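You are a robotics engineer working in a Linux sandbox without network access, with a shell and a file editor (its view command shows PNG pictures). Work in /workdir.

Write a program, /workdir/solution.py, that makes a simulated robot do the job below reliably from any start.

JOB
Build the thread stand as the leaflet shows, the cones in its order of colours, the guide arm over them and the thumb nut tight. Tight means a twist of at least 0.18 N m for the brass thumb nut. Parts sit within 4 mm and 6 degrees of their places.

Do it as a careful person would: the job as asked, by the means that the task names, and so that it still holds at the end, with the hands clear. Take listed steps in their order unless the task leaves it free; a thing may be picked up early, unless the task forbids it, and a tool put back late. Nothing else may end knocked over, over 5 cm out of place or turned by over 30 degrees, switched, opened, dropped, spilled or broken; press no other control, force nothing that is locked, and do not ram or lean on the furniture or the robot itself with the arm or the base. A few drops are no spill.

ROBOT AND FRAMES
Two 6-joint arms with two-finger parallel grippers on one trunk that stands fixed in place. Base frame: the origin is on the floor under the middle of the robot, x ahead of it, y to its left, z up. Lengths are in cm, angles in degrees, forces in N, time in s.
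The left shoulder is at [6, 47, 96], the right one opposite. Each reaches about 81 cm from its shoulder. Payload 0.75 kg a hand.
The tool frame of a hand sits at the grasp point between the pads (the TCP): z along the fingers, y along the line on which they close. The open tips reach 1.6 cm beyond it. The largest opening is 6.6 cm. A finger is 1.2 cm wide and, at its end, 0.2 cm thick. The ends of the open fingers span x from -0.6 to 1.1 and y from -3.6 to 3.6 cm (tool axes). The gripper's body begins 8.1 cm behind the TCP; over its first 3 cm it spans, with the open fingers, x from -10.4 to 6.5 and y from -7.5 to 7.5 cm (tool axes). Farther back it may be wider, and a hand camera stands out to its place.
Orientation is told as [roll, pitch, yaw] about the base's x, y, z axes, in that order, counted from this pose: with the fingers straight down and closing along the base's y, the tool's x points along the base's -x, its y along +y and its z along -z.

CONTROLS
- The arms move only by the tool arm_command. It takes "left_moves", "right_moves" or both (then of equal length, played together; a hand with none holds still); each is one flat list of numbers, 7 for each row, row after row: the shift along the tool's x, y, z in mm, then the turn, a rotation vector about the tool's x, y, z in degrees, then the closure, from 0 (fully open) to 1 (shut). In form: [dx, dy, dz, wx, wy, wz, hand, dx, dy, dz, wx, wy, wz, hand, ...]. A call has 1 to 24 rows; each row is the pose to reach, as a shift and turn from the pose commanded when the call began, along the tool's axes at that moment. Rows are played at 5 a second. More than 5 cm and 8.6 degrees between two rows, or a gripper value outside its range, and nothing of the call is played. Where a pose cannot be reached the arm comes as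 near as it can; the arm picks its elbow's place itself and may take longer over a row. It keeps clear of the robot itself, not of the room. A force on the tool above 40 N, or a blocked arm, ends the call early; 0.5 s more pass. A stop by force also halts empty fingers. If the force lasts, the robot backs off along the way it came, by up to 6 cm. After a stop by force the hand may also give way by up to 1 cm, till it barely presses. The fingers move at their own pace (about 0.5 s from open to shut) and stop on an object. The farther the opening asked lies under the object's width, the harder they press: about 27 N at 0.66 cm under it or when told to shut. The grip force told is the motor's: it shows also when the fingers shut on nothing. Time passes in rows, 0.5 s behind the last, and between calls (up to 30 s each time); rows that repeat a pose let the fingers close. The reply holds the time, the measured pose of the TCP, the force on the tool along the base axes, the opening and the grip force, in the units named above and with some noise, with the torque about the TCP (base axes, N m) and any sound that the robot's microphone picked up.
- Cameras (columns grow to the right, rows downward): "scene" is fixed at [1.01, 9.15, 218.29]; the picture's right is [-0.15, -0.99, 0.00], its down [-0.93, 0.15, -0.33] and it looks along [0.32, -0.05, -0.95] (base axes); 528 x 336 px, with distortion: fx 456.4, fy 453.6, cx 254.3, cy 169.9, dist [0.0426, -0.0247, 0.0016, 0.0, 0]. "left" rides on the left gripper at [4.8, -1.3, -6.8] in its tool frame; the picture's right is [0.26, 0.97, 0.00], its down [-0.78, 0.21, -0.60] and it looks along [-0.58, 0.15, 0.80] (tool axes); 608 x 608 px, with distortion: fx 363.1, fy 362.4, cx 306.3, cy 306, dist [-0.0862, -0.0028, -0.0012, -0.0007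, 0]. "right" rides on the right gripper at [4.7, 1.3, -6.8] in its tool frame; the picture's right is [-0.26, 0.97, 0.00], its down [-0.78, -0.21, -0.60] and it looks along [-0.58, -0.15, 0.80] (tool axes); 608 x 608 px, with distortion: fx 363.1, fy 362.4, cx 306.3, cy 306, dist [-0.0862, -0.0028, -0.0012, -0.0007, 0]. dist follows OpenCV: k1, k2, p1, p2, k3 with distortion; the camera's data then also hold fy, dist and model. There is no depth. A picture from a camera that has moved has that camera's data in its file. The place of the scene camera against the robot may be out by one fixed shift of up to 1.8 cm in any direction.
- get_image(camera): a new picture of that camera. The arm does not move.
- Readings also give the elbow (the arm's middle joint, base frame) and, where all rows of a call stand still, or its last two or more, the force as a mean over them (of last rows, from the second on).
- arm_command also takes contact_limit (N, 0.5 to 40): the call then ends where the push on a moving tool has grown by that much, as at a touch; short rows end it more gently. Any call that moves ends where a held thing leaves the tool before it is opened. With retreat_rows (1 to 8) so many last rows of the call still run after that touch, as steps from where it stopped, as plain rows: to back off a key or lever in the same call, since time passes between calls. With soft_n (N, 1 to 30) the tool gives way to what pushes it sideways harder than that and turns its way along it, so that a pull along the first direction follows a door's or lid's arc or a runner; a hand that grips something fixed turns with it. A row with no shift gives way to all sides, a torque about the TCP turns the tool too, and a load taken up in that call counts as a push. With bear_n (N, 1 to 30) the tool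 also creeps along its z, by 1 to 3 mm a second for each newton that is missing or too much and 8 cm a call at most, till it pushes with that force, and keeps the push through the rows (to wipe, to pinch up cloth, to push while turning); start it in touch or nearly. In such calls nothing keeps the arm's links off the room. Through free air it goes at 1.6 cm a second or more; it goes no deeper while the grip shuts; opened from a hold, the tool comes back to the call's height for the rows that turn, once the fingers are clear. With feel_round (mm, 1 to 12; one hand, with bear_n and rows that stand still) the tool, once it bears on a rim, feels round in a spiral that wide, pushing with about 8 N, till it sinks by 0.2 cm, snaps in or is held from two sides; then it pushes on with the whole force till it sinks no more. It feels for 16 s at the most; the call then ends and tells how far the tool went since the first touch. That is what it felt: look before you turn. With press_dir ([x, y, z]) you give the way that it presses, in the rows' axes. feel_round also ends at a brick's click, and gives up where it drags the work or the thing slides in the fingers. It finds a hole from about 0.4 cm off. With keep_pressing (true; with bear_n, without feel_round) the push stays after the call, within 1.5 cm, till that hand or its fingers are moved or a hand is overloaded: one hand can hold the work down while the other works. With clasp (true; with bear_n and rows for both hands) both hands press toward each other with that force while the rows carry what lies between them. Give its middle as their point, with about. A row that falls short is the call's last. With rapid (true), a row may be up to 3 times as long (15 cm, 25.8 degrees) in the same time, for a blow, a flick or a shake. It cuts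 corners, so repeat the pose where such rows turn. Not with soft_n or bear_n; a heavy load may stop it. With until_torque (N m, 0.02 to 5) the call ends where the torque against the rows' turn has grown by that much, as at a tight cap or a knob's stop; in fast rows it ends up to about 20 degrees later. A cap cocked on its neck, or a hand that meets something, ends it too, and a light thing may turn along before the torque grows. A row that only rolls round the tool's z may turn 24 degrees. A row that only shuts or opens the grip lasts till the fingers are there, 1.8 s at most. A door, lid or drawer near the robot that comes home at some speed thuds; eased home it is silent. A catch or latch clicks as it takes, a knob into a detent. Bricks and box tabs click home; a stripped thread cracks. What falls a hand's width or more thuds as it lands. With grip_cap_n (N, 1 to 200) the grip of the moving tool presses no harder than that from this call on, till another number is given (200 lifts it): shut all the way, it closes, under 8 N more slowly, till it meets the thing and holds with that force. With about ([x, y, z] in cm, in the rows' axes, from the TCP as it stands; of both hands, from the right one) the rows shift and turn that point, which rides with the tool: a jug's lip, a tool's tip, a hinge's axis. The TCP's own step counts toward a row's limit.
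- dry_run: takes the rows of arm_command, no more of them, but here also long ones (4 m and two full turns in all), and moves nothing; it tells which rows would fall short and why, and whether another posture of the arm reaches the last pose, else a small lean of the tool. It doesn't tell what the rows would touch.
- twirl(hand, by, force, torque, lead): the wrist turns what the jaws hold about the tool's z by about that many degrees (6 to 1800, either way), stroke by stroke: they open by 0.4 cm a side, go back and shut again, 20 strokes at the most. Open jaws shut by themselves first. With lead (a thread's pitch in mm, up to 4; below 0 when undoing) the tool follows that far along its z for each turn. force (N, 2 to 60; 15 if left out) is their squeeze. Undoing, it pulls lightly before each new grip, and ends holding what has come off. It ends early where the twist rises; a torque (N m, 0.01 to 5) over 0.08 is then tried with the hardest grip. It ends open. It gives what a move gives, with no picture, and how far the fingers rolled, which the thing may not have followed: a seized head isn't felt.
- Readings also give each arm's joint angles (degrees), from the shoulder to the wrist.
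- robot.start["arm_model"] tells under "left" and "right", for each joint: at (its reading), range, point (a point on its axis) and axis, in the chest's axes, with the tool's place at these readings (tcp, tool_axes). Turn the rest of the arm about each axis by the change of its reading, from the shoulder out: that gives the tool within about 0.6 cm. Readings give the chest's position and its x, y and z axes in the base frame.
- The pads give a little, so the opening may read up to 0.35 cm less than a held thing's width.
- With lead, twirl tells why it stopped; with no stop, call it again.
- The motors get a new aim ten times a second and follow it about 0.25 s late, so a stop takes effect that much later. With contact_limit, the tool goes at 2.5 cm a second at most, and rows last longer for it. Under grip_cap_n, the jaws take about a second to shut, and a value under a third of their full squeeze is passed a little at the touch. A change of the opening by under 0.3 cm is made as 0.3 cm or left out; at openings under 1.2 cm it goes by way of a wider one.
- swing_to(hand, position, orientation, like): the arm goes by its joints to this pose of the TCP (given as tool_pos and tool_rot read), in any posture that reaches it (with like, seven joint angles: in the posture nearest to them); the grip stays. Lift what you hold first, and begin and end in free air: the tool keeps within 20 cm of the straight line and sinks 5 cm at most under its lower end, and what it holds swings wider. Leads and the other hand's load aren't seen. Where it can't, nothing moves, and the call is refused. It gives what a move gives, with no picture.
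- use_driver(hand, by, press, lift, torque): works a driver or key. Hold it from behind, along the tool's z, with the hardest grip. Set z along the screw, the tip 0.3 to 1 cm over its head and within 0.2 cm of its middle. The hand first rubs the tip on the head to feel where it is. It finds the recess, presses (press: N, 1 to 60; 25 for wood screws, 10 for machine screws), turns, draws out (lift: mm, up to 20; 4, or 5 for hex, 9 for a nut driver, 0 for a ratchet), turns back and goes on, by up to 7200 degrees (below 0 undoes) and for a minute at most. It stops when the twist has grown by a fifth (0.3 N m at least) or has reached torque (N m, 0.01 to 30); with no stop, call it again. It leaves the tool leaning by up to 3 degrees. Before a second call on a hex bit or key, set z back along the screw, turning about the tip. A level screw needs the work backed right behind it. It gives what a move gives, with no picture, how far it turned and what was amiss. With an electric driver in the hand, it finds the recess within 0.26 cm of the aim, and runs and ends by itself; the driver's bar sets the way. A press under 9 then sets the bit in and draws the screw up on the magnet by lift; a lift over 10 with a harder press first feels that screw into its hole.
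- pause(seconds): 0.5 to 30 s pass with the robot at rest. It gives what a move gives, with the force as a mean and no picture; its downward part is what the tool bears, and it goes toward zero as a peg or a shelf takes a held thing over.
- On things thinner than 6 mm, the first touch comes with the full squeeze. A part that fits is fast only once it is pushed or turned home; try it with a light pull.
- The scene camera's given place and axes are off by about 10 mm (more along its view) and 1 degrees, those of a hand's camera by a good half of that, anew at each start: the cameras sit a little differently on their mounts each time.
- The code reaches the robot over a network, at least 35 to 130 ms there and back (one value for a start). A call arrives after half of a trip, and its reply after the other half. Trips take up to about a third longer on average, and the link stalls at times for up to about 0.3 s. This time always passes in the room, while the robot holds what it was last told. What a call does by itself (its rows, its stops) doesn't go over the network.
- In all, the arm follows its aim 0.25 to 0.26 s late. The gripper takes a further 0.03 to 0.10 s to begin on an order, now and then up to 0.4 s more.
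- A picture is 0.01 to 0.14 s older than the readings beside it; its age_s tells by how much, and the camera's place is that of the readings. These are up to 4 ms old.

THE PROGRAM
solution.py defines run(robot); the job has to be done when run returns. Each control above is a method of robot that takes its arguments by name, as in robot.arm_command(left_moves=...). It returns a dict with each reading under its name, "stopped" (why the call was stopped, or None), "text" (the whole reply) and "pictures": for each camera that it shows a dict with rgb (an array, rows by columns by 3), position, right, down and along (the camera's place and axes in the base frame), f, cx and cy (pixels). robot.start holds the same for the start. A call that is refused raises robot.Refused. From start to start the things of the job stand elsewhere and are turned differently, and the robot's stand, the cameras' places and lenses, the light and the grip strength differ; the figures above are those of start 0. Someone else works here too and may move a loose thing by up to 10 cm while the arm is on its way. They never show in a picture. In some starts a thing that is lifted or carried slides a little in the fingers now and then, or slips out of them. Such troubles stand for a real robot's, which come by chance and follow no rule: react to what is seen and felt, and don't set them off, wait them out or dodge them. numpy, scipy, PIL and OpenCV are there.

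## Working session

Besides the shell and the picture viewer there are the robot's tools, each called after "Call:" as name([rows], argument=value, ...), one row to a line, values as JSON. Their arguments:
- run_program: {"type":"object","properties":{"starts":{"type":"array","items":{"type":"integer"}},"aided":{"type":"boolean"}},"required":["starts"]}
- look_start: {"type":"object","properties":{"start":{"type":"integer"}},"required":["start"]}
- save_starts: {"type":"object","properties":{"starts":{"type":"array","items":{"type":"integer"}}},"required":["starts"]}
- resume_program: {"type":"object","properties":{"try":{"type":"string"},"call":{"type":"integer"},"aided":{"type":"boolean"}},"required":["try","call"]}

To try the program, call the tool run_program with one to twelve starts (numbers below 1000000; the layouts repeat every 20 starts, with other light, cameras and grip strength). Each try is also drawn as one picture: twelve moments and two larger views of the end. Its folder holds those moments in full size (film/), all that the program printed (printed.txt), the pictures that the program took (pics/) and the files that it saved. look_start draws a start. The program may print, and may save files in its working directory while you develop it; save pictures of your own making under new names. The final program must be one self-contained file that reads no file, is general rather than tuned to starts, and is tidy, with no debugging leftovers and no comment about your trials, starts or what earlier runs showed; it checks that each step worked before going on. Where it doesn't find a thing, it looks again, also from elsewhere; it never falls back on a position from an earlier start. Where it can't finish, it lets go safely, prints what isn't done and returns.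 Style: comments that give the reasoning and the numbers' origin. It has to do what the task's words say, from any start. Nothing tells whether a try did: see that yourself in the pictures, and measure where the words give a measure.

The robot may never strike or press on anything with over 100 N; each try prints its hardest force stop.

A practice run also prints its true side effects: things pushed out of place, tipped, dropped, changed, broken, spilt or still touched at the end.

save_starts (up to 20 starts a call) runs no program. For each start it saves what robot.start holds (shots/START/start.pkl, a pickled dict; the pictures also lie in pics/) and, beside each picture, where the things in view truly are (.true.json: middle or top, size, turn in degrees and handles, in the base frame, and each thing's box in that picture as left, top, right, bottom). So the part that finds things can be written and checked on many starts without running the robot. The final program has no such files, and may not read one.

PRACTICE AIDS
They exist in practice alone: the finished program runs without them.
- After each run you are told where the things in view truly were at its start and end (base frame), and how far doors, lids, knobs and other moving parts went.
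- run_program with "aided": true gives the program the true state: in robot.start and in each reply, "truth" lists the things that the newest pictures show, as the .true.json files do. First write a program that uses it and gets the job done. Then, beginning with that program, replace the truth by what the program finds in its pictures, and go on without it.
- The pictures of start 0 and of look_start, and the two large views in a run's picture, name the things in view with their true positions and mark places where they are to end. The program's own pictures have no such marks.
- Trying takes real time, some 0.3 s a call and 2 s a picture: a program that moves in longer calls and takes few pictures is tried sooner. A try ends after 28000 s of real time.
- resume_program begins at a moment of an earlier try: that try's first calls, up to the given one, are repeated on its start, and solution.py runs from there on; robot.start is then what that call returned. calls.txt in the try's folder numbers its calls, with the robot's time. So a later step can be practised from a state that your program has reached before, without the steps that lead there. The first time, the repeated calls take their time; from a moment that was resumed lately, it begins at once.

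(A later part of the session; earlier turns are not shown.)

Call:
run_program(starts=[200,201,202,203,204,205,206,207], aided=true)

```text
start 200: the program ran to its end; ended at 876 s after 460 calls; force stops 0; side effects: none; picture: runs/039_start200/film.png
truly, at the start (base frame, cm): spindle middle [60.0, -20.0, 79.3], turned -90.0 degrees; cone dish middle [42.0, 20.7, 74.8], turned -111.0 degrees; tapered sleeve middle [40.0, 11.0, 75.6], turned 34.0 degrees; overlock cone middle [53.8, 30.5, 79.0], turned 179.0 degrees; spindle middle [60.0, -24.5, 79.3], turned -90.0 degrees; cone dish middle [52.2, 22.1, 74.8], turned 146.0 degrees; tapered sleeve middle [39.1, -9.7, 75.6], turned 115.0 degrees; overlock cone middle [69.3, 30.7, 79.0], turned 25.0 degrees; spindle middle [60.0, -29.0, 79.3], turned -90.0 degrees; cone dish middle [60.9, 20.5, 74.8], turned -90.0 degrees; tapered sleeve middle [45.4, 0.5, 75.6], turned 5.0 degrees; overlock cone middle [46.1, 32.0, 79.0], turned -91.0 degrees; square mast middle [60.0, -34.5, 85.6], turned -90.0 degrees; thread guide arm middle [45.7, -25.4, 74.9], turned -53.0 degrees; brass thumb nut middle [46.0, -9.4, 74.7], turned 38.0 degrees
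truly, at the end (base frame, cm): 
#146 the dish slipped out of the left hand
#165 no clear way for the left arm
#172 the dish isn't where it was
#184 the dish isn't where it was
#192 no clear way for the left arm
#192 no clear way for the left arm
#192 no clear way for the left arm
#192 no clear way for the left arm
#192 no clear way for the left arm
#192 no clear way for the left arm
#192 no clear way for the left arm
#192 no clear way for the left arm
#192 no clear way for the left arm
#192 no clear way for the left arm
#192 no clear way for the left arm
#192 no clear way for the left arm
#192 no clear way for the left arm
#192 no clear way for the left arm
#201 the dish isn't where it was
#219 the dish isn't where it was
#234 the dish isn't where it was
#247 the dish isn't where it was
#261 the dish isn't where it was
#280 no clear way for the left arm
#306 the dish slipped out of the left hand
#407 the dish isn't where it was
#416 the dish isn't where it was
#427 the dish isn't where it was
#436 the dish isn't where it was
#444 the dish isn't where it was
#452 the dish isn't where it was
#452 giving up: too many tries have failed
#460 not done: dish: 2 of 3 in place; sleeve: 0 of 3 in place; cone: 0 of 3 in place; mast: 0 of 1 in place; guide arm: 0 of 1 in place; thumb nut: 0 of 1 in place; the thumb nut isn't tight

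start 201: the program ran to its end; ended at 3742 s after 1410 calls; force stops 0; side effects: stand sleeve on the floor; picture: runs/039_start201/film.png
truly, at the start (base frame, cm): spindle middle [50.0, -25.0, 79.3], turned -90.0 degrees; cone dish middle [30.1, 15.9, 74.8], turned -172.0 degrees; tapered sleeve middle [27.2, 24.7, 75.6], turned -106.0 degrees; overlock cone middle [41.7, 26.7, 79.0], turned -18.0 degrees; spindle middle [50.0, -29.5, 79.3], turned -90.0 degrees; cone dish middle [39.1, 14.1, 74.8], turned -161.0 degrees; tapered sleeve middle [29.7, 4.7, 75.6], turned -28.0 degrees; overlock cone middle [62.7, 27.4, 79.0], turned 112.0 degrees; spindle middle [50.0, -34.0, 79.3], turned -90.0 degrees; cone dish middle [37.5, -0.3, 74.8], turned -108.0 degrees; tapered sleeve middle [46.8, 13.4, 75.6], turned -64.0 degrees; overlock cone middle [33.7, 24.3, 79.0], turned -96.0 degrees; square mast middle [50.0, -39.5, 85.6], turned -90.0 degrees; thread guide arm middle [40.6, -32.5, 74.9], turned -102.0 degrees; brass thumb nut middle [33.4, -10.1, 74.7], turned 111.0 degrees; thread stand leaflet middle [64.5, -7.1, 87.3], turned -89.0 degrees
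truly, at the end (base frame, cm): spindle middle [44.4, -4.9, 79.8], turned -67.0 degrees; cone dish middle [44.4, -4.9, 78.0], turned 164.0 degrees; tapered sleeve middle [44.4, 4.6, 80.4], turned -145.0 degrees; overlock cone middle [41.7, 26.7, 79.0], turned -18.0 degrees; spindle middle [44.6, -14.4, 79.8], turned -71.0 degrees; cone dish middle [44.5, 4.6, 78.0], turned -167.0 degrees; tapered sleeve middle [44.6, -14.4, 80.4], turned -54.0 degrees; overlock cone middle [62.7, 27.4, 79.0], turned 112.0 degrees; spindle middle [44.5, 4.6, 79.8], turned -18.0 degrees; cone dish middle [44.5, -14.4, 78.0], turned -72.0 degrees; tapered sleeve middle [27.6, 67.9, 1.5], turned -113.0 degrees; overlock cone middle [33.7, 24.3, 79.0], turned -96.0 degrees; square mast middle [50.0, -39.5, 85.6], turned -90.0 degrees; thread guide arm middle [40.6, -32.5, 74.9], turned -102.0 degrees; brass thumb nut middle [33.4, -10.1, 74.7], turned 111.0 degrees
#272 the sleeve slipped out of the left hand
#309 the sleeve slipped out of the left hand
#463 no sleeve is to be found for the open seats
#496 no sleeve is to be found for the open seats
#529 no sleeve is to be found for the open seats
#562 no sleeve is to be found for the open seats
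#596 no sleeve is to be found for the open seats
#629 no sleeve is to be found for the open seats
#662 no sleeve is to be found for the open seats
#695 no sleeve is to be found for the open seats
#729 no sleeve is to be found for the open seats
#762 no sleeve is to be found for the open seats
#796 no sleeve is to be found for the open seats
#830 no sleeve is to be found for the open seats
#864 no sleeve is to be found for the open seats
#897 no sleeve is to be found for the open seats
#931 no sleeve is to be found for the open seats
#965 no sleeve is to be found for the open seats
#999 no sleeve is to be found for the open seats
#1033 no sleeve is to be found for the open seats
#1067 no sleeve is to be found for the open seats
#1101 no sleeve is to be found for the open seats
#1134 no sleeve is to be found for the open seats
#1167 no sleeve is to be found for the open seats
#1201 no sleeve is to be found for the open seats
#1235 no sleeve is to be found for the open seats
#1269 no sleeve is to be found for the open seats
#1303 no sleeve is to be found for the open seats
#1336 no sleeve is to be found for the open seats
#1370 no sleeve is to be found for the open seats
#1404 no sleeve is to be found for the open seats
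#1404 giving up: too many tries have failed
#1410 not done: sleeve: 2 of 3 in place; cone: 0 of 3 in place; mast: 0 of 1 in place; guide arm: 0 of 1 in place; thumb nut: 0 of 1 in place; the thumb nut isn't tight

start 202: the program ran to its end; ended at 2724 s after 1544 calls; force stops 0; side effects: none; picture: runs/039_start202/film.png
truly, at the start (base frame, cm): spindle middle [55.0, -25.0, 79.3], turned -90.0 degrees; cone dish middle [35.6, 16.0, 74.8], turned -105.0 degrees; tapered sleeve middle [37.7, 8.3, 75.6], turned 40.0 degrees; overlock cone middle [51.6, 27.2, 79.0], turned -91.0 degrees; spindle middle [55.0, -29.5, 79.3], turned -90.0 degrees; cone dish middle [45.8, 11.8, 74.8], turned 36.0 degrees; tapered sleeve middle [42.7, -2.4, 75.6], turned -169.0 degrees; overlock cone middle [65.9, 26.5, 79.0], turned -68.0 degrees; spindle middle [55.0, -34.0, 79.3], turned -90.0 degrees; cone dish middle [55.1, 14.7, 74.8], turned -84.0 degrees; tapered sleeve middle [35.4, -19.3, 75.6], turned -134.0 degrees; overlock cone middle [42.1, 26.3, 79.0], turned -7.0 degrees; square mast middle [55.0, -39.5, 85.6], turned -90.0 degrees; thread guide arm middle [44.9, -27.7, 74.9], turned -84.0 degrees; brass thumb nut middle [37.1, 0.1, 74.7], turned -61.0 degrees
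truly, at the end (base frame, cm): cone dish middle [49.5, -14.5, 78.0], turned -146.0 degrees; overlock cone middle [49.5, 4.6, 82.5], turned -112.0 degrees; cone dish middle [49.6, -5.0, 78.0], turned 41.0 degrees; overlock cone middle [49.7, -4.9, 82.5], turned -94.0 degrees; cone dish middle [49.6, 4.5, 78.0], turned -96.0 degrees; overlock cone middle [49.4, -14.5, 82.5], turned -44.0 degrees; square mast middle [55.5, -5.0, 86.0], turned -90.0 degrees; thread guide arm middle [52.5, -8.3, 79.0], turned 28.0 degrees; brass thumb nut middle [37.1, 0.1, 74.7], turned -61.0 degrees
#484 the guide arm slipped out of the right hand
#522 no guide arm is to be found for the open seats
#557 no guide arm is to be found for the open seats
#592 no guide arm is to be found for the open seats
#627 no guide arm is to be found for the open seats
#662 no guide arm is to be found for the open seats
#697 no guide arm is to be found for the open seats
#732 no guide arm is to be found for the open seats
#767 no guide arm is to be found for the open seats
#802 no guide arm is to be found for the open seats
#837 no guide arm is to be found for the open seats
#872 no guide arm is to be found for the open seats
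#907 no guide arm is to be found for the open seats
#942 no guide arm is to be found for the open seats
#977 no guide arm is to be found for the open seats
#1012 no guide arm is to be found for the open seats
#1047 no guide arm is to be found for the open seats
#1082 no guide arm is to be found for the open seats
#1117 no guide arm is to be found for the open seats
#1152 no guide arm is to be found for the open seats
#1187 no guide arm is to be found for the open seats
#1222 no guide arm is to be found for the open seats
#1257 no guide arm is to be found for the open seats
#1292 no guide arm is to be found for the open seats
#1327 no guide arm is to be found for the open seats
#1362 no guide arm is to be found for the open seats
#1397 no guide arm is to be found for the open seats
#1432 no guide arm is to be found for the open seats
#1467 no guide arm is to be found for the open seats
#1502 no guide arm is to be found for the open seats
#1537 no guide arm is to be found for the open seats
#1537 giving up: too many tries have failed
#1543 not done: dish: 2 of 3 in place; guide arm: 0 of 1 in place; thumb nut: 0 of 1 in place; the thumb nut isn't tight

start 203: the program ran to its end; ended at 2083 s after 1253 calls; force stops 0; side effects: none; picture: runs/039_start203/film.png
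truly, at the start (base frame, cm): spindle middle [60.0, -20.0, 79.3], turned -90.0 degrees; cone dish middle [37.1, 10.9, 74.8], turned 164.0 degrees; tapered sleeve middle [46.4, 5.0, 75.6], turned -175.0 degrees; overlock cone middle [54.6, 36.5, 79.0], turned -105.0 degrees; spindle middle [60.0, -24.5, 79.3], turned -90.0 degrees; cone dish middle [43.6, 20.8, 74.8], turned 179.0 degrees; tapered sleeve middle [38.1, 0.0, 75.6], turned -109.0 degrees; overlock cone middle [76.9, 24.5, 79.0], turned 128.0 degrees; spindle middle [60.0, -29.0, 79.3], turned -90.0 degrees; cone dish middle [66.5, 20.4, 74.8], turned -73.0 degrees; tapered sleeve middle [46.2, -4.0, 75.6], turned 45.0 degrees; overlock cone middle [41.5, 30.8, 79.0], turned 89.0 degrees; square mast middle [60.0, -34.5, 85.6], turned -90.0 degrees; thread guide arm middle [48.4, -34.2, 74.9], turned -73.0 degrees; brass thumb nut middle [51.1, 17.7, 74.7], turned -170.0 degrees
truly, at the end (base frame, cm): spindle middle [54.5, -9.5, 79.8], turned -79.0 degrees; cone dish middle [39.9, 8.2, 74.8], turned 161.0 degrees; tapered sleeve middle [43.9, 11.7, 75.6], turned -174.0 degrees; overlock cone middle [54.6, 36.5, 79.0], turned -105.0 degrees; spindle middle [54.6, 0.1, 79.8], turned -57.0 degrees; cone dish middle [54.5, 9.5, 78.0], turned 175.0 degrees; tapered sleeve middle [38.1, 0.0, 75.6], turned -109.0 degrees; overlock cone middle [76.9, 24.5, 79.0], turned 128.0 degrees; spindle middle [54.5, 9.5, 79.8], turned -32.0 degrees; cone dish middle [54.5, 0.1, 78.0], turned -101.0 degrees; tapered sleeve middle [46.2, -4.0, 75.6], turned 45.0 degrees; overlock cone middle [41.5, 30.8, 79.0], turned 89.0 degrees; square mast middle [60.0, -34.5, 85.6], turned -90.0 degrees; thread guide arm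 middle [48.4, -34.2, 74.9], turned -73.0 degrees; brass thumb nut middle [51.1, 17.7, 74.7], turned -170.0 degrees
#160 the dish slipped out of the left hand
#210 the dish slipped out of the right hand
#407 no dish is to be found for the open seats
#437 no dish is to be found for the open seats
#467 no dish is to be found for the open seats
#497 no dish is to be found for the open seats
#527 no dish is to be found for the open seats
#557 no dish is to be found for the open seats
#587 no dish is to be found for the open seats
#617 no dish is to be found for the open seats
#647 no dish is to be found for the open seats
#677 no dish is to be found for the open seats
#707 no dish is to be found for the open seats
#737 no dish is to be found for the open seats
#767 no dish is to be found for the open seats
#797 no dish is to be found for the open seats
#827 no dish is to be found for the open seats
#857 no dish is to be found for the open seats
#887 no dish is to be found for the open seats
#917 no dish is to be found for the open seats
#947 no dish is to be found for the open seats
#977 no dish is to be found for the open seats
#1007 no dish is to be found for the open seats
#1037 no dish is to be found for the open seats
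#1067 no dish is to be found for the open seats
#1097 no dish is to be found for the open seats
#1127 no dish is to be found for the open seats
#1157 no dish is to be found for the open seats
#1187 no dish is to be found for the open seats
#1217 no dish is to be found for the open seats
#1247 no dish is to be found for the open seats
#1247 giving up: too many tries have failed
#1253 not done: dish: 2 of 3 in place; sleeve: 0 of 3 in place; cone: 0 of 3 in place; mast: 0 of 1 in place; guide arm: 0 of 1 in place; thumb nut: 0 of 1 in place; the thumb nut isn't tight

start 204: the program ran to its end; ended at 895 s after 514 calls; force stops 0; side effects: none; picture: runs/039_start204/film.png
truly, at the start (base frame, cm): spindle middle [50.0, -20.0, 79.3], turned -90.0 degrees; cone dish middle [32.0, 10.9, 74.8], turned -96.0 degrees; tapered sleeve middle [33.2, -11.3, 75.6], turned -33.0 degrees; overlock cone middle [44.3, 31.0, 79.0], turned -143.0 degrees; spindle middle [50.0, -24.5, 79.3], turned -90.0 degrees; cone dish middle [40.3, 16.5, 74.8], turned 1.0 degrees; tapered sleeve middle [30.0, -0.2, 75.6], turned 149.0 degrees; overlock cone middle [52.6, 31.7, 79.0], turned -88.0 degrees; spindle middle [50.0, -29.0, 79.3], turned -90.0 degrees; cone dish middle [48.5, 18.8, 74.8], turned -11.0 degrees; tapered sleeve middle [27.1, -17.0, 75.6], turned -10.0 degrees; overlock cone middle [30.3, 20.4, 79.0], turned -62.0 degrees; square mast middle [50.0, -34.5, 85.6], turned -90.0 degrees; thread guide arm middle [38.1, -28.3, 74.9], turned -97.0 degrees; brass thumb nut middle [31.4, -5.4, 74.7], turned -179.0 degrees; thread stand leaflet middle [64.7, 4.0, 87.3], turned -90.0 degrees
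truly, at the end (base frame, cm): spindle middle [44.6, 0.1, 79.8], turned -78.0 degrees; cone dish middle [44.5, -9.5, 78.0], turned -115.0 degrees; overlock cone middle [44.5, 9.6, 82.5], turned -163.0 degrees; cone dish middle [44.6, 0.1, 78.0], turned 17.0 degrees; overlock cone middle [52.2, 10.3, 76.4], turned 24.0 degrees; cone dish middle [44.5, 9.5, 78.0], turned -22.0 degrees; tapered sleeve middle [44.6, 0.0, 80.4], turned -15.0 degrees; overlock cone middle [44.6, -9.4, 82.5], turned 121.0 degrees; square mast middle [50.0, -34.5, 85.6], turned -90.0 degrees; thread guide arm middle [38.1, -28.3, 74.9], turned -97.0 degrees; brass thumb nut middle [31.4, -5.4, 74.7], turned -179.0 degrees
#385 the cone slipped out of the left hand
#431 the cone slipped out of the left hand
#505 the cone lies where no hand can stand it up
#505 the cone lies where no hand can stand it up
#505 the cone lies where no hand can stand it up
#505 the cone lies where no hand can stand it up
#505 the cone lies where no hand can stand it up
#505 the cone lies where no hand can stand it up
#505 the cone lies where no hand can stand it up
#505 the cone lies where no hand can stand it up
#505 the cone lies where no hand can stand it up
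#505 the cone lies where no hand can stand it up
#505 the cone lies where no hand can stand it up
#505 the cone lies where no hand can stand it up
#505 the cone lies where no hand can stand it up
#505 the cone lies where no hand can stand it up
#505 the cone lies where no hand can stand it up
#505 the cone lies where no hand can stand it up
#505 the cone lies where no hand can stand it up
#505 the cone lies where no hand can stand it up
#505 the cone lies where no hand can stand it up
#505 the cone lies where no hand can stand it up
#505 the cone lies where no hand can stand it up
#505 the cone lies where no hand can stand it up
#505 the cone lies where no hand can stand it up
#505 the cone lies where no hand can stand it up
#505 the cone lies where no hand can stand it up
#505 the cone lies where no hand can stand it up
#505 the cone lies where no hand can stand it up
#505 the cone lies where no hand can stand it up
#505 giving up: too many tries have failed
#512 not done: cone: 2 of 3 in place; mast: 0 of 1 in place; guide arm: 0 of 1 in place; thumb nut: 0 of 1 in place; the thumb nut isn't tight

start 205: the program ran to its end; ended at 804 s after 485 calls; force stops 0; side effects: none; picture: runs/039_start205/film.png
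truly, at the start (base frame, cm): spindle middle [50.0, -15.0, 79.3], turned -90.0 degrees; cone dish middle [29.7, 16.6, 74.8], turned 21.0 degrees; tapered sleeve middle [29.7, -0.8, 75.6], turned 111.0 degrees; overlock cone middle [41.8, 35.5, 79.0], turned -167.0 degrees; spindle middle [50.0, -19.5, 79.3], turned -90.0 degrees; cone dish middle [32.8, 27.9, 74.8], turned -18.0 degrees; tapered sleeve middle [35.5, 9.1, 75.6], turned 74.0 degrees; overlock cone middle [61.3, 36.0, 79.0], turned -81.0 degrees; spindle middle [50.0, -24.0, 79.3], turned -90.0 degrees; cone dish middle [46.2, 26.4, 74.8], turned -71.0 degrees; tapered sleeve middle [29.6, 8.0, 75.6], turned 112.0 degrees; overlock cone middle [31.4, 37.1, 79.0], turned -2.0 degrees; square mast middle [50.0, -29.5, 85.6], turned -90.0 degrees; thread guide arm middle [34.5, -19.1, 74.9], turned 27.0 degrees; brass thumb nut middle [51.1, -7.9, 74.7], turned 66.0 degrees; thread stand leaflet middle [64.7, 9.0, 87.3], turned -90.0 degrees
truly, at the end (base frame, cm): spindle middle [44.5, 5.0, 79.8], turned -61.0 degrees; cone dish middle [44.5, -4.5, 78.0], turned -1.0 degrees; tapered sleeve middle [44.5, 5.0, 80.4], turned 114.0 degrees; overlock cone middle [41.8, 35.5, 79.0], turned -167.0 degrees; spindle middle [44.5, -4.5, 79.8], turned -70.0 degrees; cone dish middle [44.5, 14.5, 78.0], turned -34.0 degrees; tapered sleeve middle [44.6, 14.6, 80.4], turned 86.0 degrees; overlock cone middle [61.3, 36.0, 79.0], turned -81.0 degrees; spindle middle [44.5, 14.5, 79.8], turned -22.0 degrees; cone dish middle [44.6, 5.0, 78.0], turned -91.0 degrees; tapered sleeve middle [38.7, -1.7, 75.5], turned 129.0 degrees; overlock cone middle [31.4, 37.1, 79.0], turned -2.0 degrees; square mast middle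 [50.0, -29.5, 85.6], turned -90.0 degrees; thread guide arm middle [34.5, -19.1, 74.9], turned 27.0 degrees; brass thumb nut middle [35.7, -3.3, 74.7], turned 144.0 degrees
#279 the sleeve slipped out of the left hand
#303 the sleeve slipped out of the right hand
#343 the sleeve isn't where it was
#477 the sleeve lies where no hand can stand it up
#477 the sleeve lies where no hand can stand it up
#477 the sleeve lies where no hand can stand it up
#477 the sleeve lies where no hand can stand it up
#477 the sleeve lies where no hand can stand it up
#477 the sleeve lies where no hand can stand it up
#477 the sleeve lies where no hand can stand it up
#477 the sleeve lies where no hand can stand it up
#477 the sleeve lies where no hand can stand it up
#477 the sleeve lies where no hand can stand it up
#477 the sleeve lies where no hand can stand it up
#477 the sleeve lies where no hand can stand it up
#477 the sleeve lies where no hand can stand it up
#477 the sleeve lies where no hand can stand it up
#477 the sleeve lies where no hand can stand it up
#477 the sleeve lies where no hand can stand it up
#477 the sleeve lies where no hand can stand it up
#477 the sleeve lies where no hand can stand it up
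#477 the sleeve lies where no hand can stand it up
#477 the sleeve lies where no hand can stand it up
#477 the sleeve lies where no hand can stand it up
#477 the sleeve lies where no hand can stand it up
#477 the sleeve lies where no hand can stand it up
#477 the sleeve lies where no hand can stand it up
#477 the sleeve lies where no hand can stand it up
#477 the sleeve lies where no hand can stand it up
#477 the sleeve lies where no hand can stand it up
#477 the sleeve lies where no hand can stand it up
#477 giving up: too many tries have failed
#485 not done: sleeve: 2 of 3 in place; cone: 0 of 3 in place; mast: 0 of 1 in place; guide arm: 0 of 1 in place; thumb nut: 0 of 1 in place; the thumb nut isn't tight

start 206: the program ran to its end; ended at 2970 s after 1689 calls; force stops 0; side effects: none; picture: runs/039_start206/film.png
truly, at the start (base frame, cm): spindle middle [55.0, -15.0, 79.3], turned -90.0 degrees; cone dish middle [35.4, 23.9, 74.8], turned -97.0 degrees; tapered sleeve middle [35.3, -7.1, 75.6], turned -22.0 degrees; overlock cone middle [51.1, 35.6, 79.0], turned 16.0 degrees; spindle middle [55.0, -19.5, 79.3], turned -90.0 degrees; cone dish middle [49.5, 26.1, 74.8], turned -88.0 degrees; tapered sleeve middle [37.2, -0.2, 75.6], turned -96.0 degrees; overlock cone middle [70.3, 32.5, 79.0], turned -118.0 degrees; spindle middle [55.0, -24.0, 79.3], turned -90.0 degrees; cone dish middle [35.7, 14.4, 74.8], turned -179.0 degrees; tapered sleeve middle [49.2, -28.7, 75.6], turned -34.0 degrees; overlock cone middle [40.3, 36.2, 79.0], turned 156.0 degrees; square mast middle [55.0, -29.5, 85.6], turned -90.0 degrees; thread guide arm middle [69.1, -31.5, 74.9], turned 94.0 degrees; brass thumb nut middle [43.0, -37.1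, 74.7], turned 25.0 degrees
truly, at the end (base frame, cm): cone dish middle [49.5, 14.5, 78.0], turned -92.0 degrees; overlock cone middle [49.5, 14.5, 82.5], turned -6.0 degrees; cone dish middle [49.6, -4.5, 78.0], turned -150.0 degrees; overlock cone middle [49.6, 5.0, 82.5], turned -136.0 degrees; cone dish middle [49.6, 5.0, 78.0], turned -176.0 degrees; overlock cone middle [49.6, -4.5, 82.5], turned -102.0 degrees; square mast middle [55.4, 5.0, 86.0], turned -90.0 degrees; thread guide arm middle [52.5, 5.0, 94.8], turned -90.0 degrees; brass thumb nut middle [54.2, -17.1, 78.3], turned 42.0 degrees
truly, parts that move: light switch rocker turns from -7 (shut) to 7 (open) degrees: 7 at the start, 7 to 7 on the way, 7 at the end
#365 the cone slipped out of the left hand
#410 the cone slipped out of the right hand
#576 no clear way for the right arm; trying again
#604 the guide arm slipped out of the left hand
#673 the thumb nut slipped out of the right hand
#709 no thumb nut is to be found for the open seats
#742 no thumb nut is to be found for the open seats
#776 no thumb nut is to be found for the open seats
#810 no thumb nut is to be found for the open seats
#844 no thumb nut is to be found for the open seats
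#878 no thumb nut is to be found for the open seats
#912 no thumb nut is to be found for the open seats
#946 no thumb nut is to be found for the open seats
#980 no thumb nut is to be found for the open seats
#1013 no thumb nut is to be found for the open seats
#1047 no thumb nut is to be found for the open seats
#1081 no thumb nut is to be found for the open seats
#1114 no thumb nut is to be found for the open seats
#1147 no thumb nut is to be found for the open seats
#1181 no thumb nut is to be found for the open seats
#1214 no thumb nut is to be found for the open seats
#1247 no thumb nut is to be found for the open seats
#1280 no thumb nut is to be found for the open seats
#1313 no thumb nut is to be found for the open seats
#1346 no thumb nut is to be found for the open seats
#1379 no thumb nut is to be found for the open seats
#1412 no thumb nut is to be found for the open seats
#1445 no thumb nut is to be found for the open seats
#1478 no thumb nut is to be found for the open seats
#1511 no thumb nut is to be found for the open seats
#1545 no thumb nut is to be found for the open seats
#1578 no thumb nut is to be found for the open seats
#1612 no thumb nut is to be found for the open seats
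#1646 no thumb nut is to be found for the open seats
#1680 no thumb nut is to be found for the open seats
#1680 giving up: too many tries have failed
#1686 not done: thumb nut: 0 of 1 in place; the thumb nut isn't tight

start 207: the program ran to its end; ended at 2630 s after 1523 calls; force stops 0; side effects: stand nut on the floor; picture: runs/039_start207/film.png
truly, at the start (base frame, cm): spindle middle [50.0, -25.0, 79.3], turned -90.0 degrees; cone dish middle [40.7, 25.6, 74.8], turned 0.0 degrees; tapered sleeve middle [33.4, 9.5, 75.6], turned -97.0 degrees; overlock cone middle [65.4, 26.2, 79.0], turned -110.0 degrees; spindle middle [50.0, -29.5, 79.3], turned -90.0 degrees; cone dish middle [42.3, 15.4, 74.8], turned -21.0 degrees; tapered sleeve middle [32.6, -14.4, 75.6], turned 167.0 degrees; overlock cone middle [51.6, 26.8, 79.0], turned -92.0 degrees; spindle middle [50.0, -34.0, 79.3], turned -90.0 degrees; cone dish middle [50.9, 15.5, 74.8], turned -90.0 degrees; tapered sleeve middle [32.5, -5.3, 75.6], turned -111.0 degrees; overlock cone middle [32.1, 20.8, 79.0], turned -104.0 degrees; square mast middle [50.0, -39.5, 85.6], turned -90.0 degrees; thread guide arm middle [39.7, -29.8, 74.9], turned -80.0 degrees; brass thumb nut middle [29.6, -31.4, 74.7], turned -159.0 degrees; thread stand leaflet middle [64.7, -1.0, 87.3], turned -90.0 degrees
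truly, at the end (base frame, cm): cone dish middle [44.5, -14.5, 78.0], turned -46.0 degrees; overlock cone middle [44.5, 4.4, 82.5], turned -126.0 degrees; cone dish middle [44.5, 4.4, 78.0], turned -27.0 degrees; overlock cone middle [44.5, -5.0, 82.5], turned -121.0 degrees; cone dish middle [44.6, -5.0, 78.0], turned -133.0 degrees; overlock cone middle [44.3, -14.6, 82.5], turned -100.0 degrees; square mast middle [50.4, -4.9, 86.0], turned -90.0 degrees; thread guide arm middle [47.5, -4.9, 94.8], turned -90.0 degrees
truly, parts that move: light switch rocker turns from -7 (shut) to 7 (open) degrees: 7 at the start, 7 to 7 on the way, 7 at the end
#239 the dish isn't where it was
#521 the guide arm slipped out of the right hand
#542 the guide arm slipped out of the right hand
#615 the thumb nut slipped out of the right hand
#646 no thumb nut is to be found for the open seats
#676 no thumb nut is to be found for the open seats
#706 no thumb nut is to be found for the open seats
#736 no thumb nut is to be found for the open seats
#766 no thumb nut is to be found for the open seats
#796 no thumb nut is to be found for the open seats
#826 no thumb nut is to be found for the open seats
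#856 no thumb nut is to be found for the open seats
#886 no thumb nut is to be found for the open seats
#916 no thumb nut is to be found for the open seats
#946 no thumb nut is to be found for the open seats
#976 no thumb nut is to be found for the open seats
#1006 no thumb nut is to be found for the open seats
#1036 no thumb nut is to be found for the open seats
#1066 no thumb nut is to be found for the open seats
#1096 no thumb nut is to be found for the open seats
#1126 no thumb nut is to be found for the open seats
#1156 no thumb nut is to be found for the open seats
#1186 no thumb nut is to be found for the open seats
#1216 no thumb nut is to be found for the open seats
#1246 no thumb nut is to be found for the open seats
#1276 no thumb nut is to be found for the open seats
#1306 no thumb nut is to be found for the open seats
#1336 no thumb nut is to be found for the open seats
#1366 no thumb nut is to be found for the open seats
#1396 no thumb nut is to be found for the open seats
#1426 no thumb nut is to be found for the open seats
#1456 no thumb nut is to be found for the open seats
#1486 no thumb nut is to be found for the open seats
#1516 no thumb nut is to be found for the open seats
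#1516 giving up: too many tries have failed
#1522 not done: thumb nut: 0 of 1 in place; the thumb nut isn't tight
```

```bash
cd /workdir/runs; for d in 02[5-9]_* 03[0-9]_*; do [ -f $d/printed.txt ] || continue; n=$(wc -l < $d/calls.txt); s=$(grep -i "slipped" $d/printed.txt | sed 's/the //; s/ slipped out of the//; s/ hand//' | tr '\n' ';'); dr=$(grep -c "^DROP" $d/dbg.txt 2>/dev/null); echo "$d $n drops:$dr $s"; done | awk '{ if ($4!="" || 1) print }' | column -c 200 | cut -c1-200
```

```text
bash: column: command not found
```

```bash
cd /workdir/runs; for d in 02[5-9]_* 03[0-9]_*; do [ -f $d/printed.txt ] || continue; n=$(wc -l < $d/calls.txt); s=$(grep -i "slipped" $d/printed.txt | sed 's/the //; s/ slipped out of the//; s/ hand//' | tr '\n' ';'); dr=$(grep -c "^DROP" $d/dbg.txt 2>/dev/null); echo -n "${d/_start/:} $n d$dr $s | "; done; echo; for s in 200 201 202 203 204 205 206 207; do echo "== $s"; grep -E "^(TICKET|DROP|STANDUP|  stood|LOWER|END)" 039_start$s/dbg.txt | cut -c1-130 | uniq -w 14 | head -16; done
```

```text
025:53 149 d0  | 026:53 1126 d0  | 026:60 3801 d0  | 027:44 913 d0  | 027:53 1043 d0  | 028:100 1112 d0  | 028:103 1165 d0  | 028:105 1031 d0  | 028:106 995 d0  | 028:112 956 d0  | 028:114 922 d0  | 028:115 907 d0  | 028:116 872 d0  | 028:118 911 d0  | 028:119 913 d0  | 029:103 673 d0  | 029:105 150 d0  | 029:106 535 d0  | 029:116 464 d0  | 030:109 872 d0  | 030:117 928 d0  | 030:121 891 d0  | 030:122 877 d0  | 030:124 875 d0  | 030:127 194 d0  | 030:128 876 d0  | 030:130 855 d0  | 030:133 895 d0  | 030:51 878 d0  | 031:141 211 d1 #53 spindle right; | 031:144 670 d5 #44 spindle right;#164 dish right;#291 sleeve right;#413 cone left;#520 mast right; | 031:145 608 d2 #49 thumb nut right;#322 sleeve left; | 031:147 532 d7 #53 spindle right;#155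 dish left;#266 sleeve left;#347 cone left;#445 mast right;#479 guide arm right; | 031:149 374 d3 #45 spindle right;#165 dish left;#288 sleeve left; | 031:152 638 d2 #291 sleeve right;#627 thumb nut left; | 032:200 985 d  | 032:201 749 d thumb nut right;thumb nut right;thumb nut right; | 032:202 688 d thumb nut right; | 032:203 1045 d guide arm right; | 032:204 849 d  | 032:205 890 d  | 032:206 901 d  | 032:207 824 d thumb nut right; | 032:208 860 d  | 032:209 862 d  | 033:201 574 d0  | 033:202 580 d0  | 033:203 575 d0  | 033:207 568 d0  | 034:202 557 d  | 035:202 557 d  | 036:202 618 d  | 037:202 584 d  | 038:202 1096 d2 #559 thumb nut right;#609 thumb nut right; | 039:200 460 d2 #146 dish left;#306 dish left; | 039:201 1410 d2 #272 sleeve left;#309 sleeve left; | 039:202 1543 d1 #484 guide arm right; | 039:203 1253 d2 #160 dish left;#210 dish right; | 039:204 512 d1 #385 cone left;#431 cone left; | 039:205 485 d2 #279 sleeve left;#303 sleeve right; | 039:206 1686 d3 #365 cone left;#410 cone right;#604 guide arm left;#673 thumb nut right; | 039:207 1522 d3 #521 guide arm right;#542 guide arm right;#615 thumb nut right; | 
== 200
TICKET 4 dish
DROP #144 dish4 [58.64 11.82 13.25]
STANDUP #164 dish4 [58.79  9.77  1.73] att 137 177 cpu 122
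STANDUP #165 dish4 [58.79  9.77  1.73] att 137 177 cpu 141
STANDUP #178 dish4 [58.71  9.9   1.78] att 136 178 cpu 153
STANDUP #190 dish4 [58.71  9.89  1.77] att 140 179 cpu 166
STANDUP #192 dish4 [58.71  9.89  1.77] att 140 179 cpu 191
STANDUP #208 dish4 [58.76  9.88  1.78] att 145 179 cpu 565
STANDUP #225 dish4 [58.72  9.9   1.78] att 150 179 cpu 591
STANDUP #240 dish4 [58.72  9.9   1.78] att 150 179 cpu 604
STANDUP #253 dish4 [58.73  9.9   1.78] att 150 179 cpu 617
STANDUP #268 dish4 [58.72  9.91  1.78] att 149 179 cpu 631
LOWER #279 [39.84  3.74  2.68] fingers [ 0.28  0.16 -0.95] lean 151
LOWER #283 [45.93  6.73  2.91] fingers [ 0.1  -0.14 -0.98] lean 142
DROP #304 dish10 [53.04 17.32 10.63]
END calls 460 pics 167 cpu 748 rss 219
== 201
TICKET 5 sleeve
DROP #270 slee7 [46.2   8.08 14.02]
DROP #307 slee7 [45.84  8.26 18.89]
END calls 1410 pics 649 cpu 2439 rss 229
== 202
TICKET 7 guide arm
DROP #482 guid13 [ 50.95 -10.22  22.96]
END calls 1543 pics 695 cpu 1204 rss 239
== 203
TICKET 0 dish
DROP #158 dish5 [65.42 18.75 12.12]
DROP #208 dish3 [39.73  8.45  9.59]
END calls 1253 pics 565 cpu 830 rss 230
== 204
TICKET 2 cone
DROP #383 cone1 [40.35 14.23 15.54]
STANDUP #394 cone1 [40.79 22.71  2.41] att 89 97 cpu 236
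LOWER #405 [33.14  2.    6.01] fingers [ 0.49 -0.85 -0.19] lean 1
  stood True
STANDUP #441 cone11 [52.26 10.04  2.44] att -78 93 cpu 292
  stood False
STANDUP #470 cone11 [52.23 10.01  2.34] att -77 94 cpu 316
  stood False
STANDUP #505 cone11 [52.17 10.    2.31] att -76 95 cpu 341
  stood False
STANDUP #505 cone11 [52.17 10.    2.31] att -76 95 cpu 347
  stood False
STANDUP #505 cone11 [52.17 10.    2.31] att -76 95 cpu 353
  stood False
STANDUP #505 cone11 [52.17 10.    2.31] att -76 95 cpu 358
== 205
TICKET 1 sleeve
DROP #277 slee8 [35.39  1.4  11.26]
DROP #301 slee7 [37.01  1.68 15.88]
STANDUP #477 slee7 [37.61 -0.76  2.08] att -30 35 cpu 307
  stood False
STANDUP #477 slee7 [37.61 -0.76  2.08] att -30 35 cpu 311
  stood False
STANDUP #477 slee7 [37.61 -0.76  2.08] att -30 35 cpu 314
  stood False
STANDUP #477 slee7 [37.61 -0.76  2.08] att -30 35 cpu 318
  stood False
STANDUP #477 slee7 [37.61 -0.76  2.08] att -30 35 cpu 322
  stood False
STANDUP #477 slee7 [37.61 -0.76  2.08] att -30 35 cpu 327
  stood False
STANDUP #477 slee7 [37.61 -0.76  2.08] att -30 35 cpu 330
== 206
TICKET 6 cone
DROP #363 cone2 [46.76 11.12 19.46]
STANDUP #371 cone2 [41.17  7.06  2.4 ] att -138 97 cpu 210
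LOWER #382 [39.07 11.24  6.3 ] fingers [ 0.66 -0.55 -0.52] lean 1
  stood True
DROP #408 cone2 [43.51  5.99 14.19]
DROP #671 thum12 [ 54.46 -17.67  13.3 ]
END calls 1686 pics 752 cpu 1252 rss 230
== 207
TICKET 3 guide arm
DROP #519 guid13 [ 43.   -25.62   9.32]
DROP #540 guid13 [ 43.21 -25.66   9.69]
DROP #613 thum11 [ 42.35 -15.57  27.34]
END calls 1522 pics 681 cpu 1066 rss 240
```

```bash
cd /workdir/runs; grep -n "slipped" 039_start204/dbg.txt | head -4; awk '/^TAKE #4[0-2][0-9]/{p=1} p{print; n++} n>32{exit}' 039_start204/dbg.txt | cut -c1-190; echo ......; L=$(grep -n "guide arm slipped" 039_start206/dbg.txt | head -1 | cut -d: -f1); sed -n "$((L-22)),$((L+6))p" 039_start206/dbg.txt | cut -c1-190
```

```text
441:PRINT #385 the cone slipped out of the left hand
511:TROUBLE in swing 431 Slipped the cone slipped out of the left hand
512:PRINT #431 the cone slipped out of the left hand
TAKE #419 cone11 [52.22 31.25 -0.01] left tilt 20 heading -19 grip [0.  0.  7.4] cost 0.2 cpu 270
   #420 swing r [ 39. -28. 113.   1.  95.  14.] miss [ 0.27  0.18 -0.25  0.12 -0.33 -0.33]
   #421 open l 5.9 t700 F[-1.0, 3.3, 0.3] M[-0.05, -0.02, -0.04] w5.88 g0
   #422 swing l [ 20.  20. 100.  -5.  39.   4.] miss [ 0.14 -0.   -0.1  -0.02  0.06 -0.04]
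   #422 open l 5.9 t702 F[-9.2, 3.3, -0.6] M[-0.06, -0.19, -0.05] w5.88 g0
    o181 l 
   #424 line l z12.3 miss [ 0.01  0.08 -0.04] [-0.06  0.11  0.07] t704 F[2.1, -0.9, 3.2] M[0.08, 0.22, 0.03] w5.88 g0
    o182 l 
   #426 line l z8.4 miss [ 0.1  -0.08  0.01] [-0.2   0.26 -0.3 ] t707 F[0.7, -0.6, 3.6] M[0.06, 0.17, 0.01] w5.88 g0
    o183 l 
   #428 open l 0.0 t709 F[-1.6, 1.0, 5.2] M[-0.12, -0.05, 0.02] w4.18 g23
   #429 line l z11.4 miss [-0.01 -0.02  0.03] [0.03 0.01 0.19] t711 F[-0.1, 0.3, -6.5] M[-0.07, -0.22, -0.05] w4.18 g23
   held #430 o183l+0.76/5/0.5 o184l+0.73/6/0.5 [0.24 0.   1.03] pitch 20.4 roll 0.0 sd [0.06 0.04 0.06]
STOPPED stopped (left hand): the held thing left the tool; the commanded pose is now the measured one
TROUBLE in swing 431 Slipped the cone slipped out of the left hand
PRINT #431 the cone slipped out of the left hand
LOSE cone11 [51.81 18.37  8.33]
   #432 open l 5.9 t716 F[0.8, -0.3, 0.5] M[0.08, 0.07, -0.01] w5.86 g0
   #432 open r 6.6 t716 F[-1.7, -0.7, -1.1] M[0.01, -0.1, 0.0] w6.57 g0
   #433 swing l [ 21.  10. 112.  19.  41. -54.] miss [ 0.27 -0.04 -0.46 -0.54  0.21  0.66]
   #434 open l 6.6 t720 F[7.0, -1.7, -2.3] M[-0.01, 0.04, 0.01] w6.56 g0
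  REVIEW o185 cone11 unsure 2 seen False [51.81 18.37  5.  ] att 0 0 sup 0.27 con 0.19 TRUE [52.2 10.3  2.4] tilt 96 yaw 24.0
MOVED cone11 [51.81 18.37  0.  ] [49.58 16.08  4.25]
    o185 l 
   #436 swing l [40. 22. 84. -5. 63. 18.] miss [-0.17  0.05 -0.07 -0.09  0.07 -0.14]
   #437 swing l [ 58.  41.  67. -29.  68.  90.] miss [-0.09  0.05 -0.08 -0.18 -0.05 -0.25]
   #437 open l 6.6 t732 F[-6.0, 12.0, -0.4] M[-0.18, -0.01, -0.12] w6.56 g0
MOVED cone11 [49.58 16.08  4.25] [51.72 14.96  2.01]
  REVIEW o186 cone11 unsure 1 seen True [53.05 10.16  1.49] att -75 95 sup 0.59 con 0.73 TRUE [52.2 10.3  2.4] tilt 96 yaw 24.0
    o186 l 
   #439 swing l [ 50.  25.  83. -17.  57.  46.] miss [ 0.21 -0.06 -0.39 -0.43  0.27  0.37]
   #440 swing l [ 43.  17. 107.  -7.  30.   8.] miss [ 0.24  0.09 -0.67 -0.54  0.5   0.49]
   #440 open l 6.6 t739 F[6.7, -7.5, -2.7] M[0.17, 0.11, -0.02] w6.56 g0
......
UNWATCHED
   held #587 o238r+0.71/5/0.2 o239r+0.69/2/3.8 [0.38 0.01 1.03] pitch 22.0 roll -0.0 sd [0.03 0.02 0.04]
   #588 line r z2.1 miss [-0.01 -0.11 -0.22] [-0.3   0.06 -0.27] t944 F[0.8, 3.8, 5.7] M[-0.32, 0.01, -0.12] w2.29 g33
   held #589 o239r+0.69/2/3.8 o240r+0.72/3/0.6 [0.38 0.01 1.04] pitch 22.3 roll 0.1 sd [0.03 0.02 0.04]
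   offset [-0.07 -0.06  0.01] lean 0.1 yaw 0.3 entry 0.00 height 0.00
   #590 open r 3.9 t946 F[0.6, 1.3, 2.7] M[-0.17, -0.01, -0.04] w3.87 g0
   #591 line r z6.2 miss [ 0.13 -0.01  0.16] [-0.03 -0.11 -0.5 ] t948 F[0.3, -0.4, -4.2] M[0.19, -0.03, 0.09] w3.87 g0
    o241 r 
TAKE #592 guid13 [32.39 10.88  0.02] left tilt 36 heading -150 grip [-3.3   0.    1.05] cost 1.3 cpu 376
   #593 swing r [ 42. -28. 114.  -4.  95.  14.] miss [ 0.19  0.12 -0.11 -0.27 -0.06  0.29]
   #594 open l 2.7 t953 F[-0.2, 0.7, 0.6] M[0.04, -0.01, 0.0] w2.71 g0
   #595 swing l [  36.   42.   85.   33.   73. -130.] miss [-0.06 -0.09  0.28 -0.2   0.03  0.07]
   #595 open l 2.7 t956 F[-7.5, 4.8, 2.5] M[0.09, 0.16, -0.15] w2.71 g0
    o242 l 
   #597 line l z4.1 miss [ 0.03 -0.15  0.04] [-0.26  0.04  0.12] t958 F[-4.9, 4.0, 3.5] M[0.08, 0.19, -0.12] w2.71 g0
    o243 l 
   #599 line l z2.0 miss [-0.07 -0.12  0.1 ] [-0.32 -0.05  0.12] t960 F[-7.8, 5.6, 3.5] M[0.08, 0.14, -0.13] w2.71 g0
   #600 line l z2.0 miss [-0.09 -0.1   0.07] [-0.24  0.18 -0.  ] t961 F[-4.6, 2.9, 2.5] M[0.07, 0.06, -0.09] w2.71 g0
   #601 line l z2.1 miss [-0.14 -0.03  0.01] [-0.02  0.15 -0.2 ] t962 F[-6.5, 4.8, 2.6] M[0.0, -0.22, 0.03] w2.71 g0
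    o244 l 
   #603 open l 0.0 t964 F[-1.9, 2.8, 2.4] M[0.1, -0.02, -0.03] w1.08 g33
STOPPED stopped in row 5 (left hand): the held thing left the tool; the commanded pose is now the measured one
TROUBLE in line 604 Slipped the guide arm slipped out of the left hand
PRINT #604 the guide arm slipped out of the left hand
LOSE guid13 [32.58 10.73  3.05]
   #605 open l 2.7 t967 F[0.7, 0.0, 0.8] M[0.02, 0.19, -0.08] w2.71 g0
   #606 line l z7.6 miss [ 0.14 -0.14  1.19] [-0.86 -1.03 -0.03] t968 F[-0.9, -0.1, -5.8] M[-0.12, -0.15, 0.12] w2.71 g0
   #607 line l z8.9 miss [ 0.06 -0.01 -0.05] [0.1  0.   0.03] t970 F[0.9, -0.6, -4.6] M[-0.09, -0.13, 0.13] w2.71 g0
   #608 line l z11.4 miss [ 0.09 -0.1   0.14] [-0.29 -0.2  -0.31] t971 F[-1.0, -0.2, -5.1] M[-0.13, -0.09, 0.12] w2.71 g0
```

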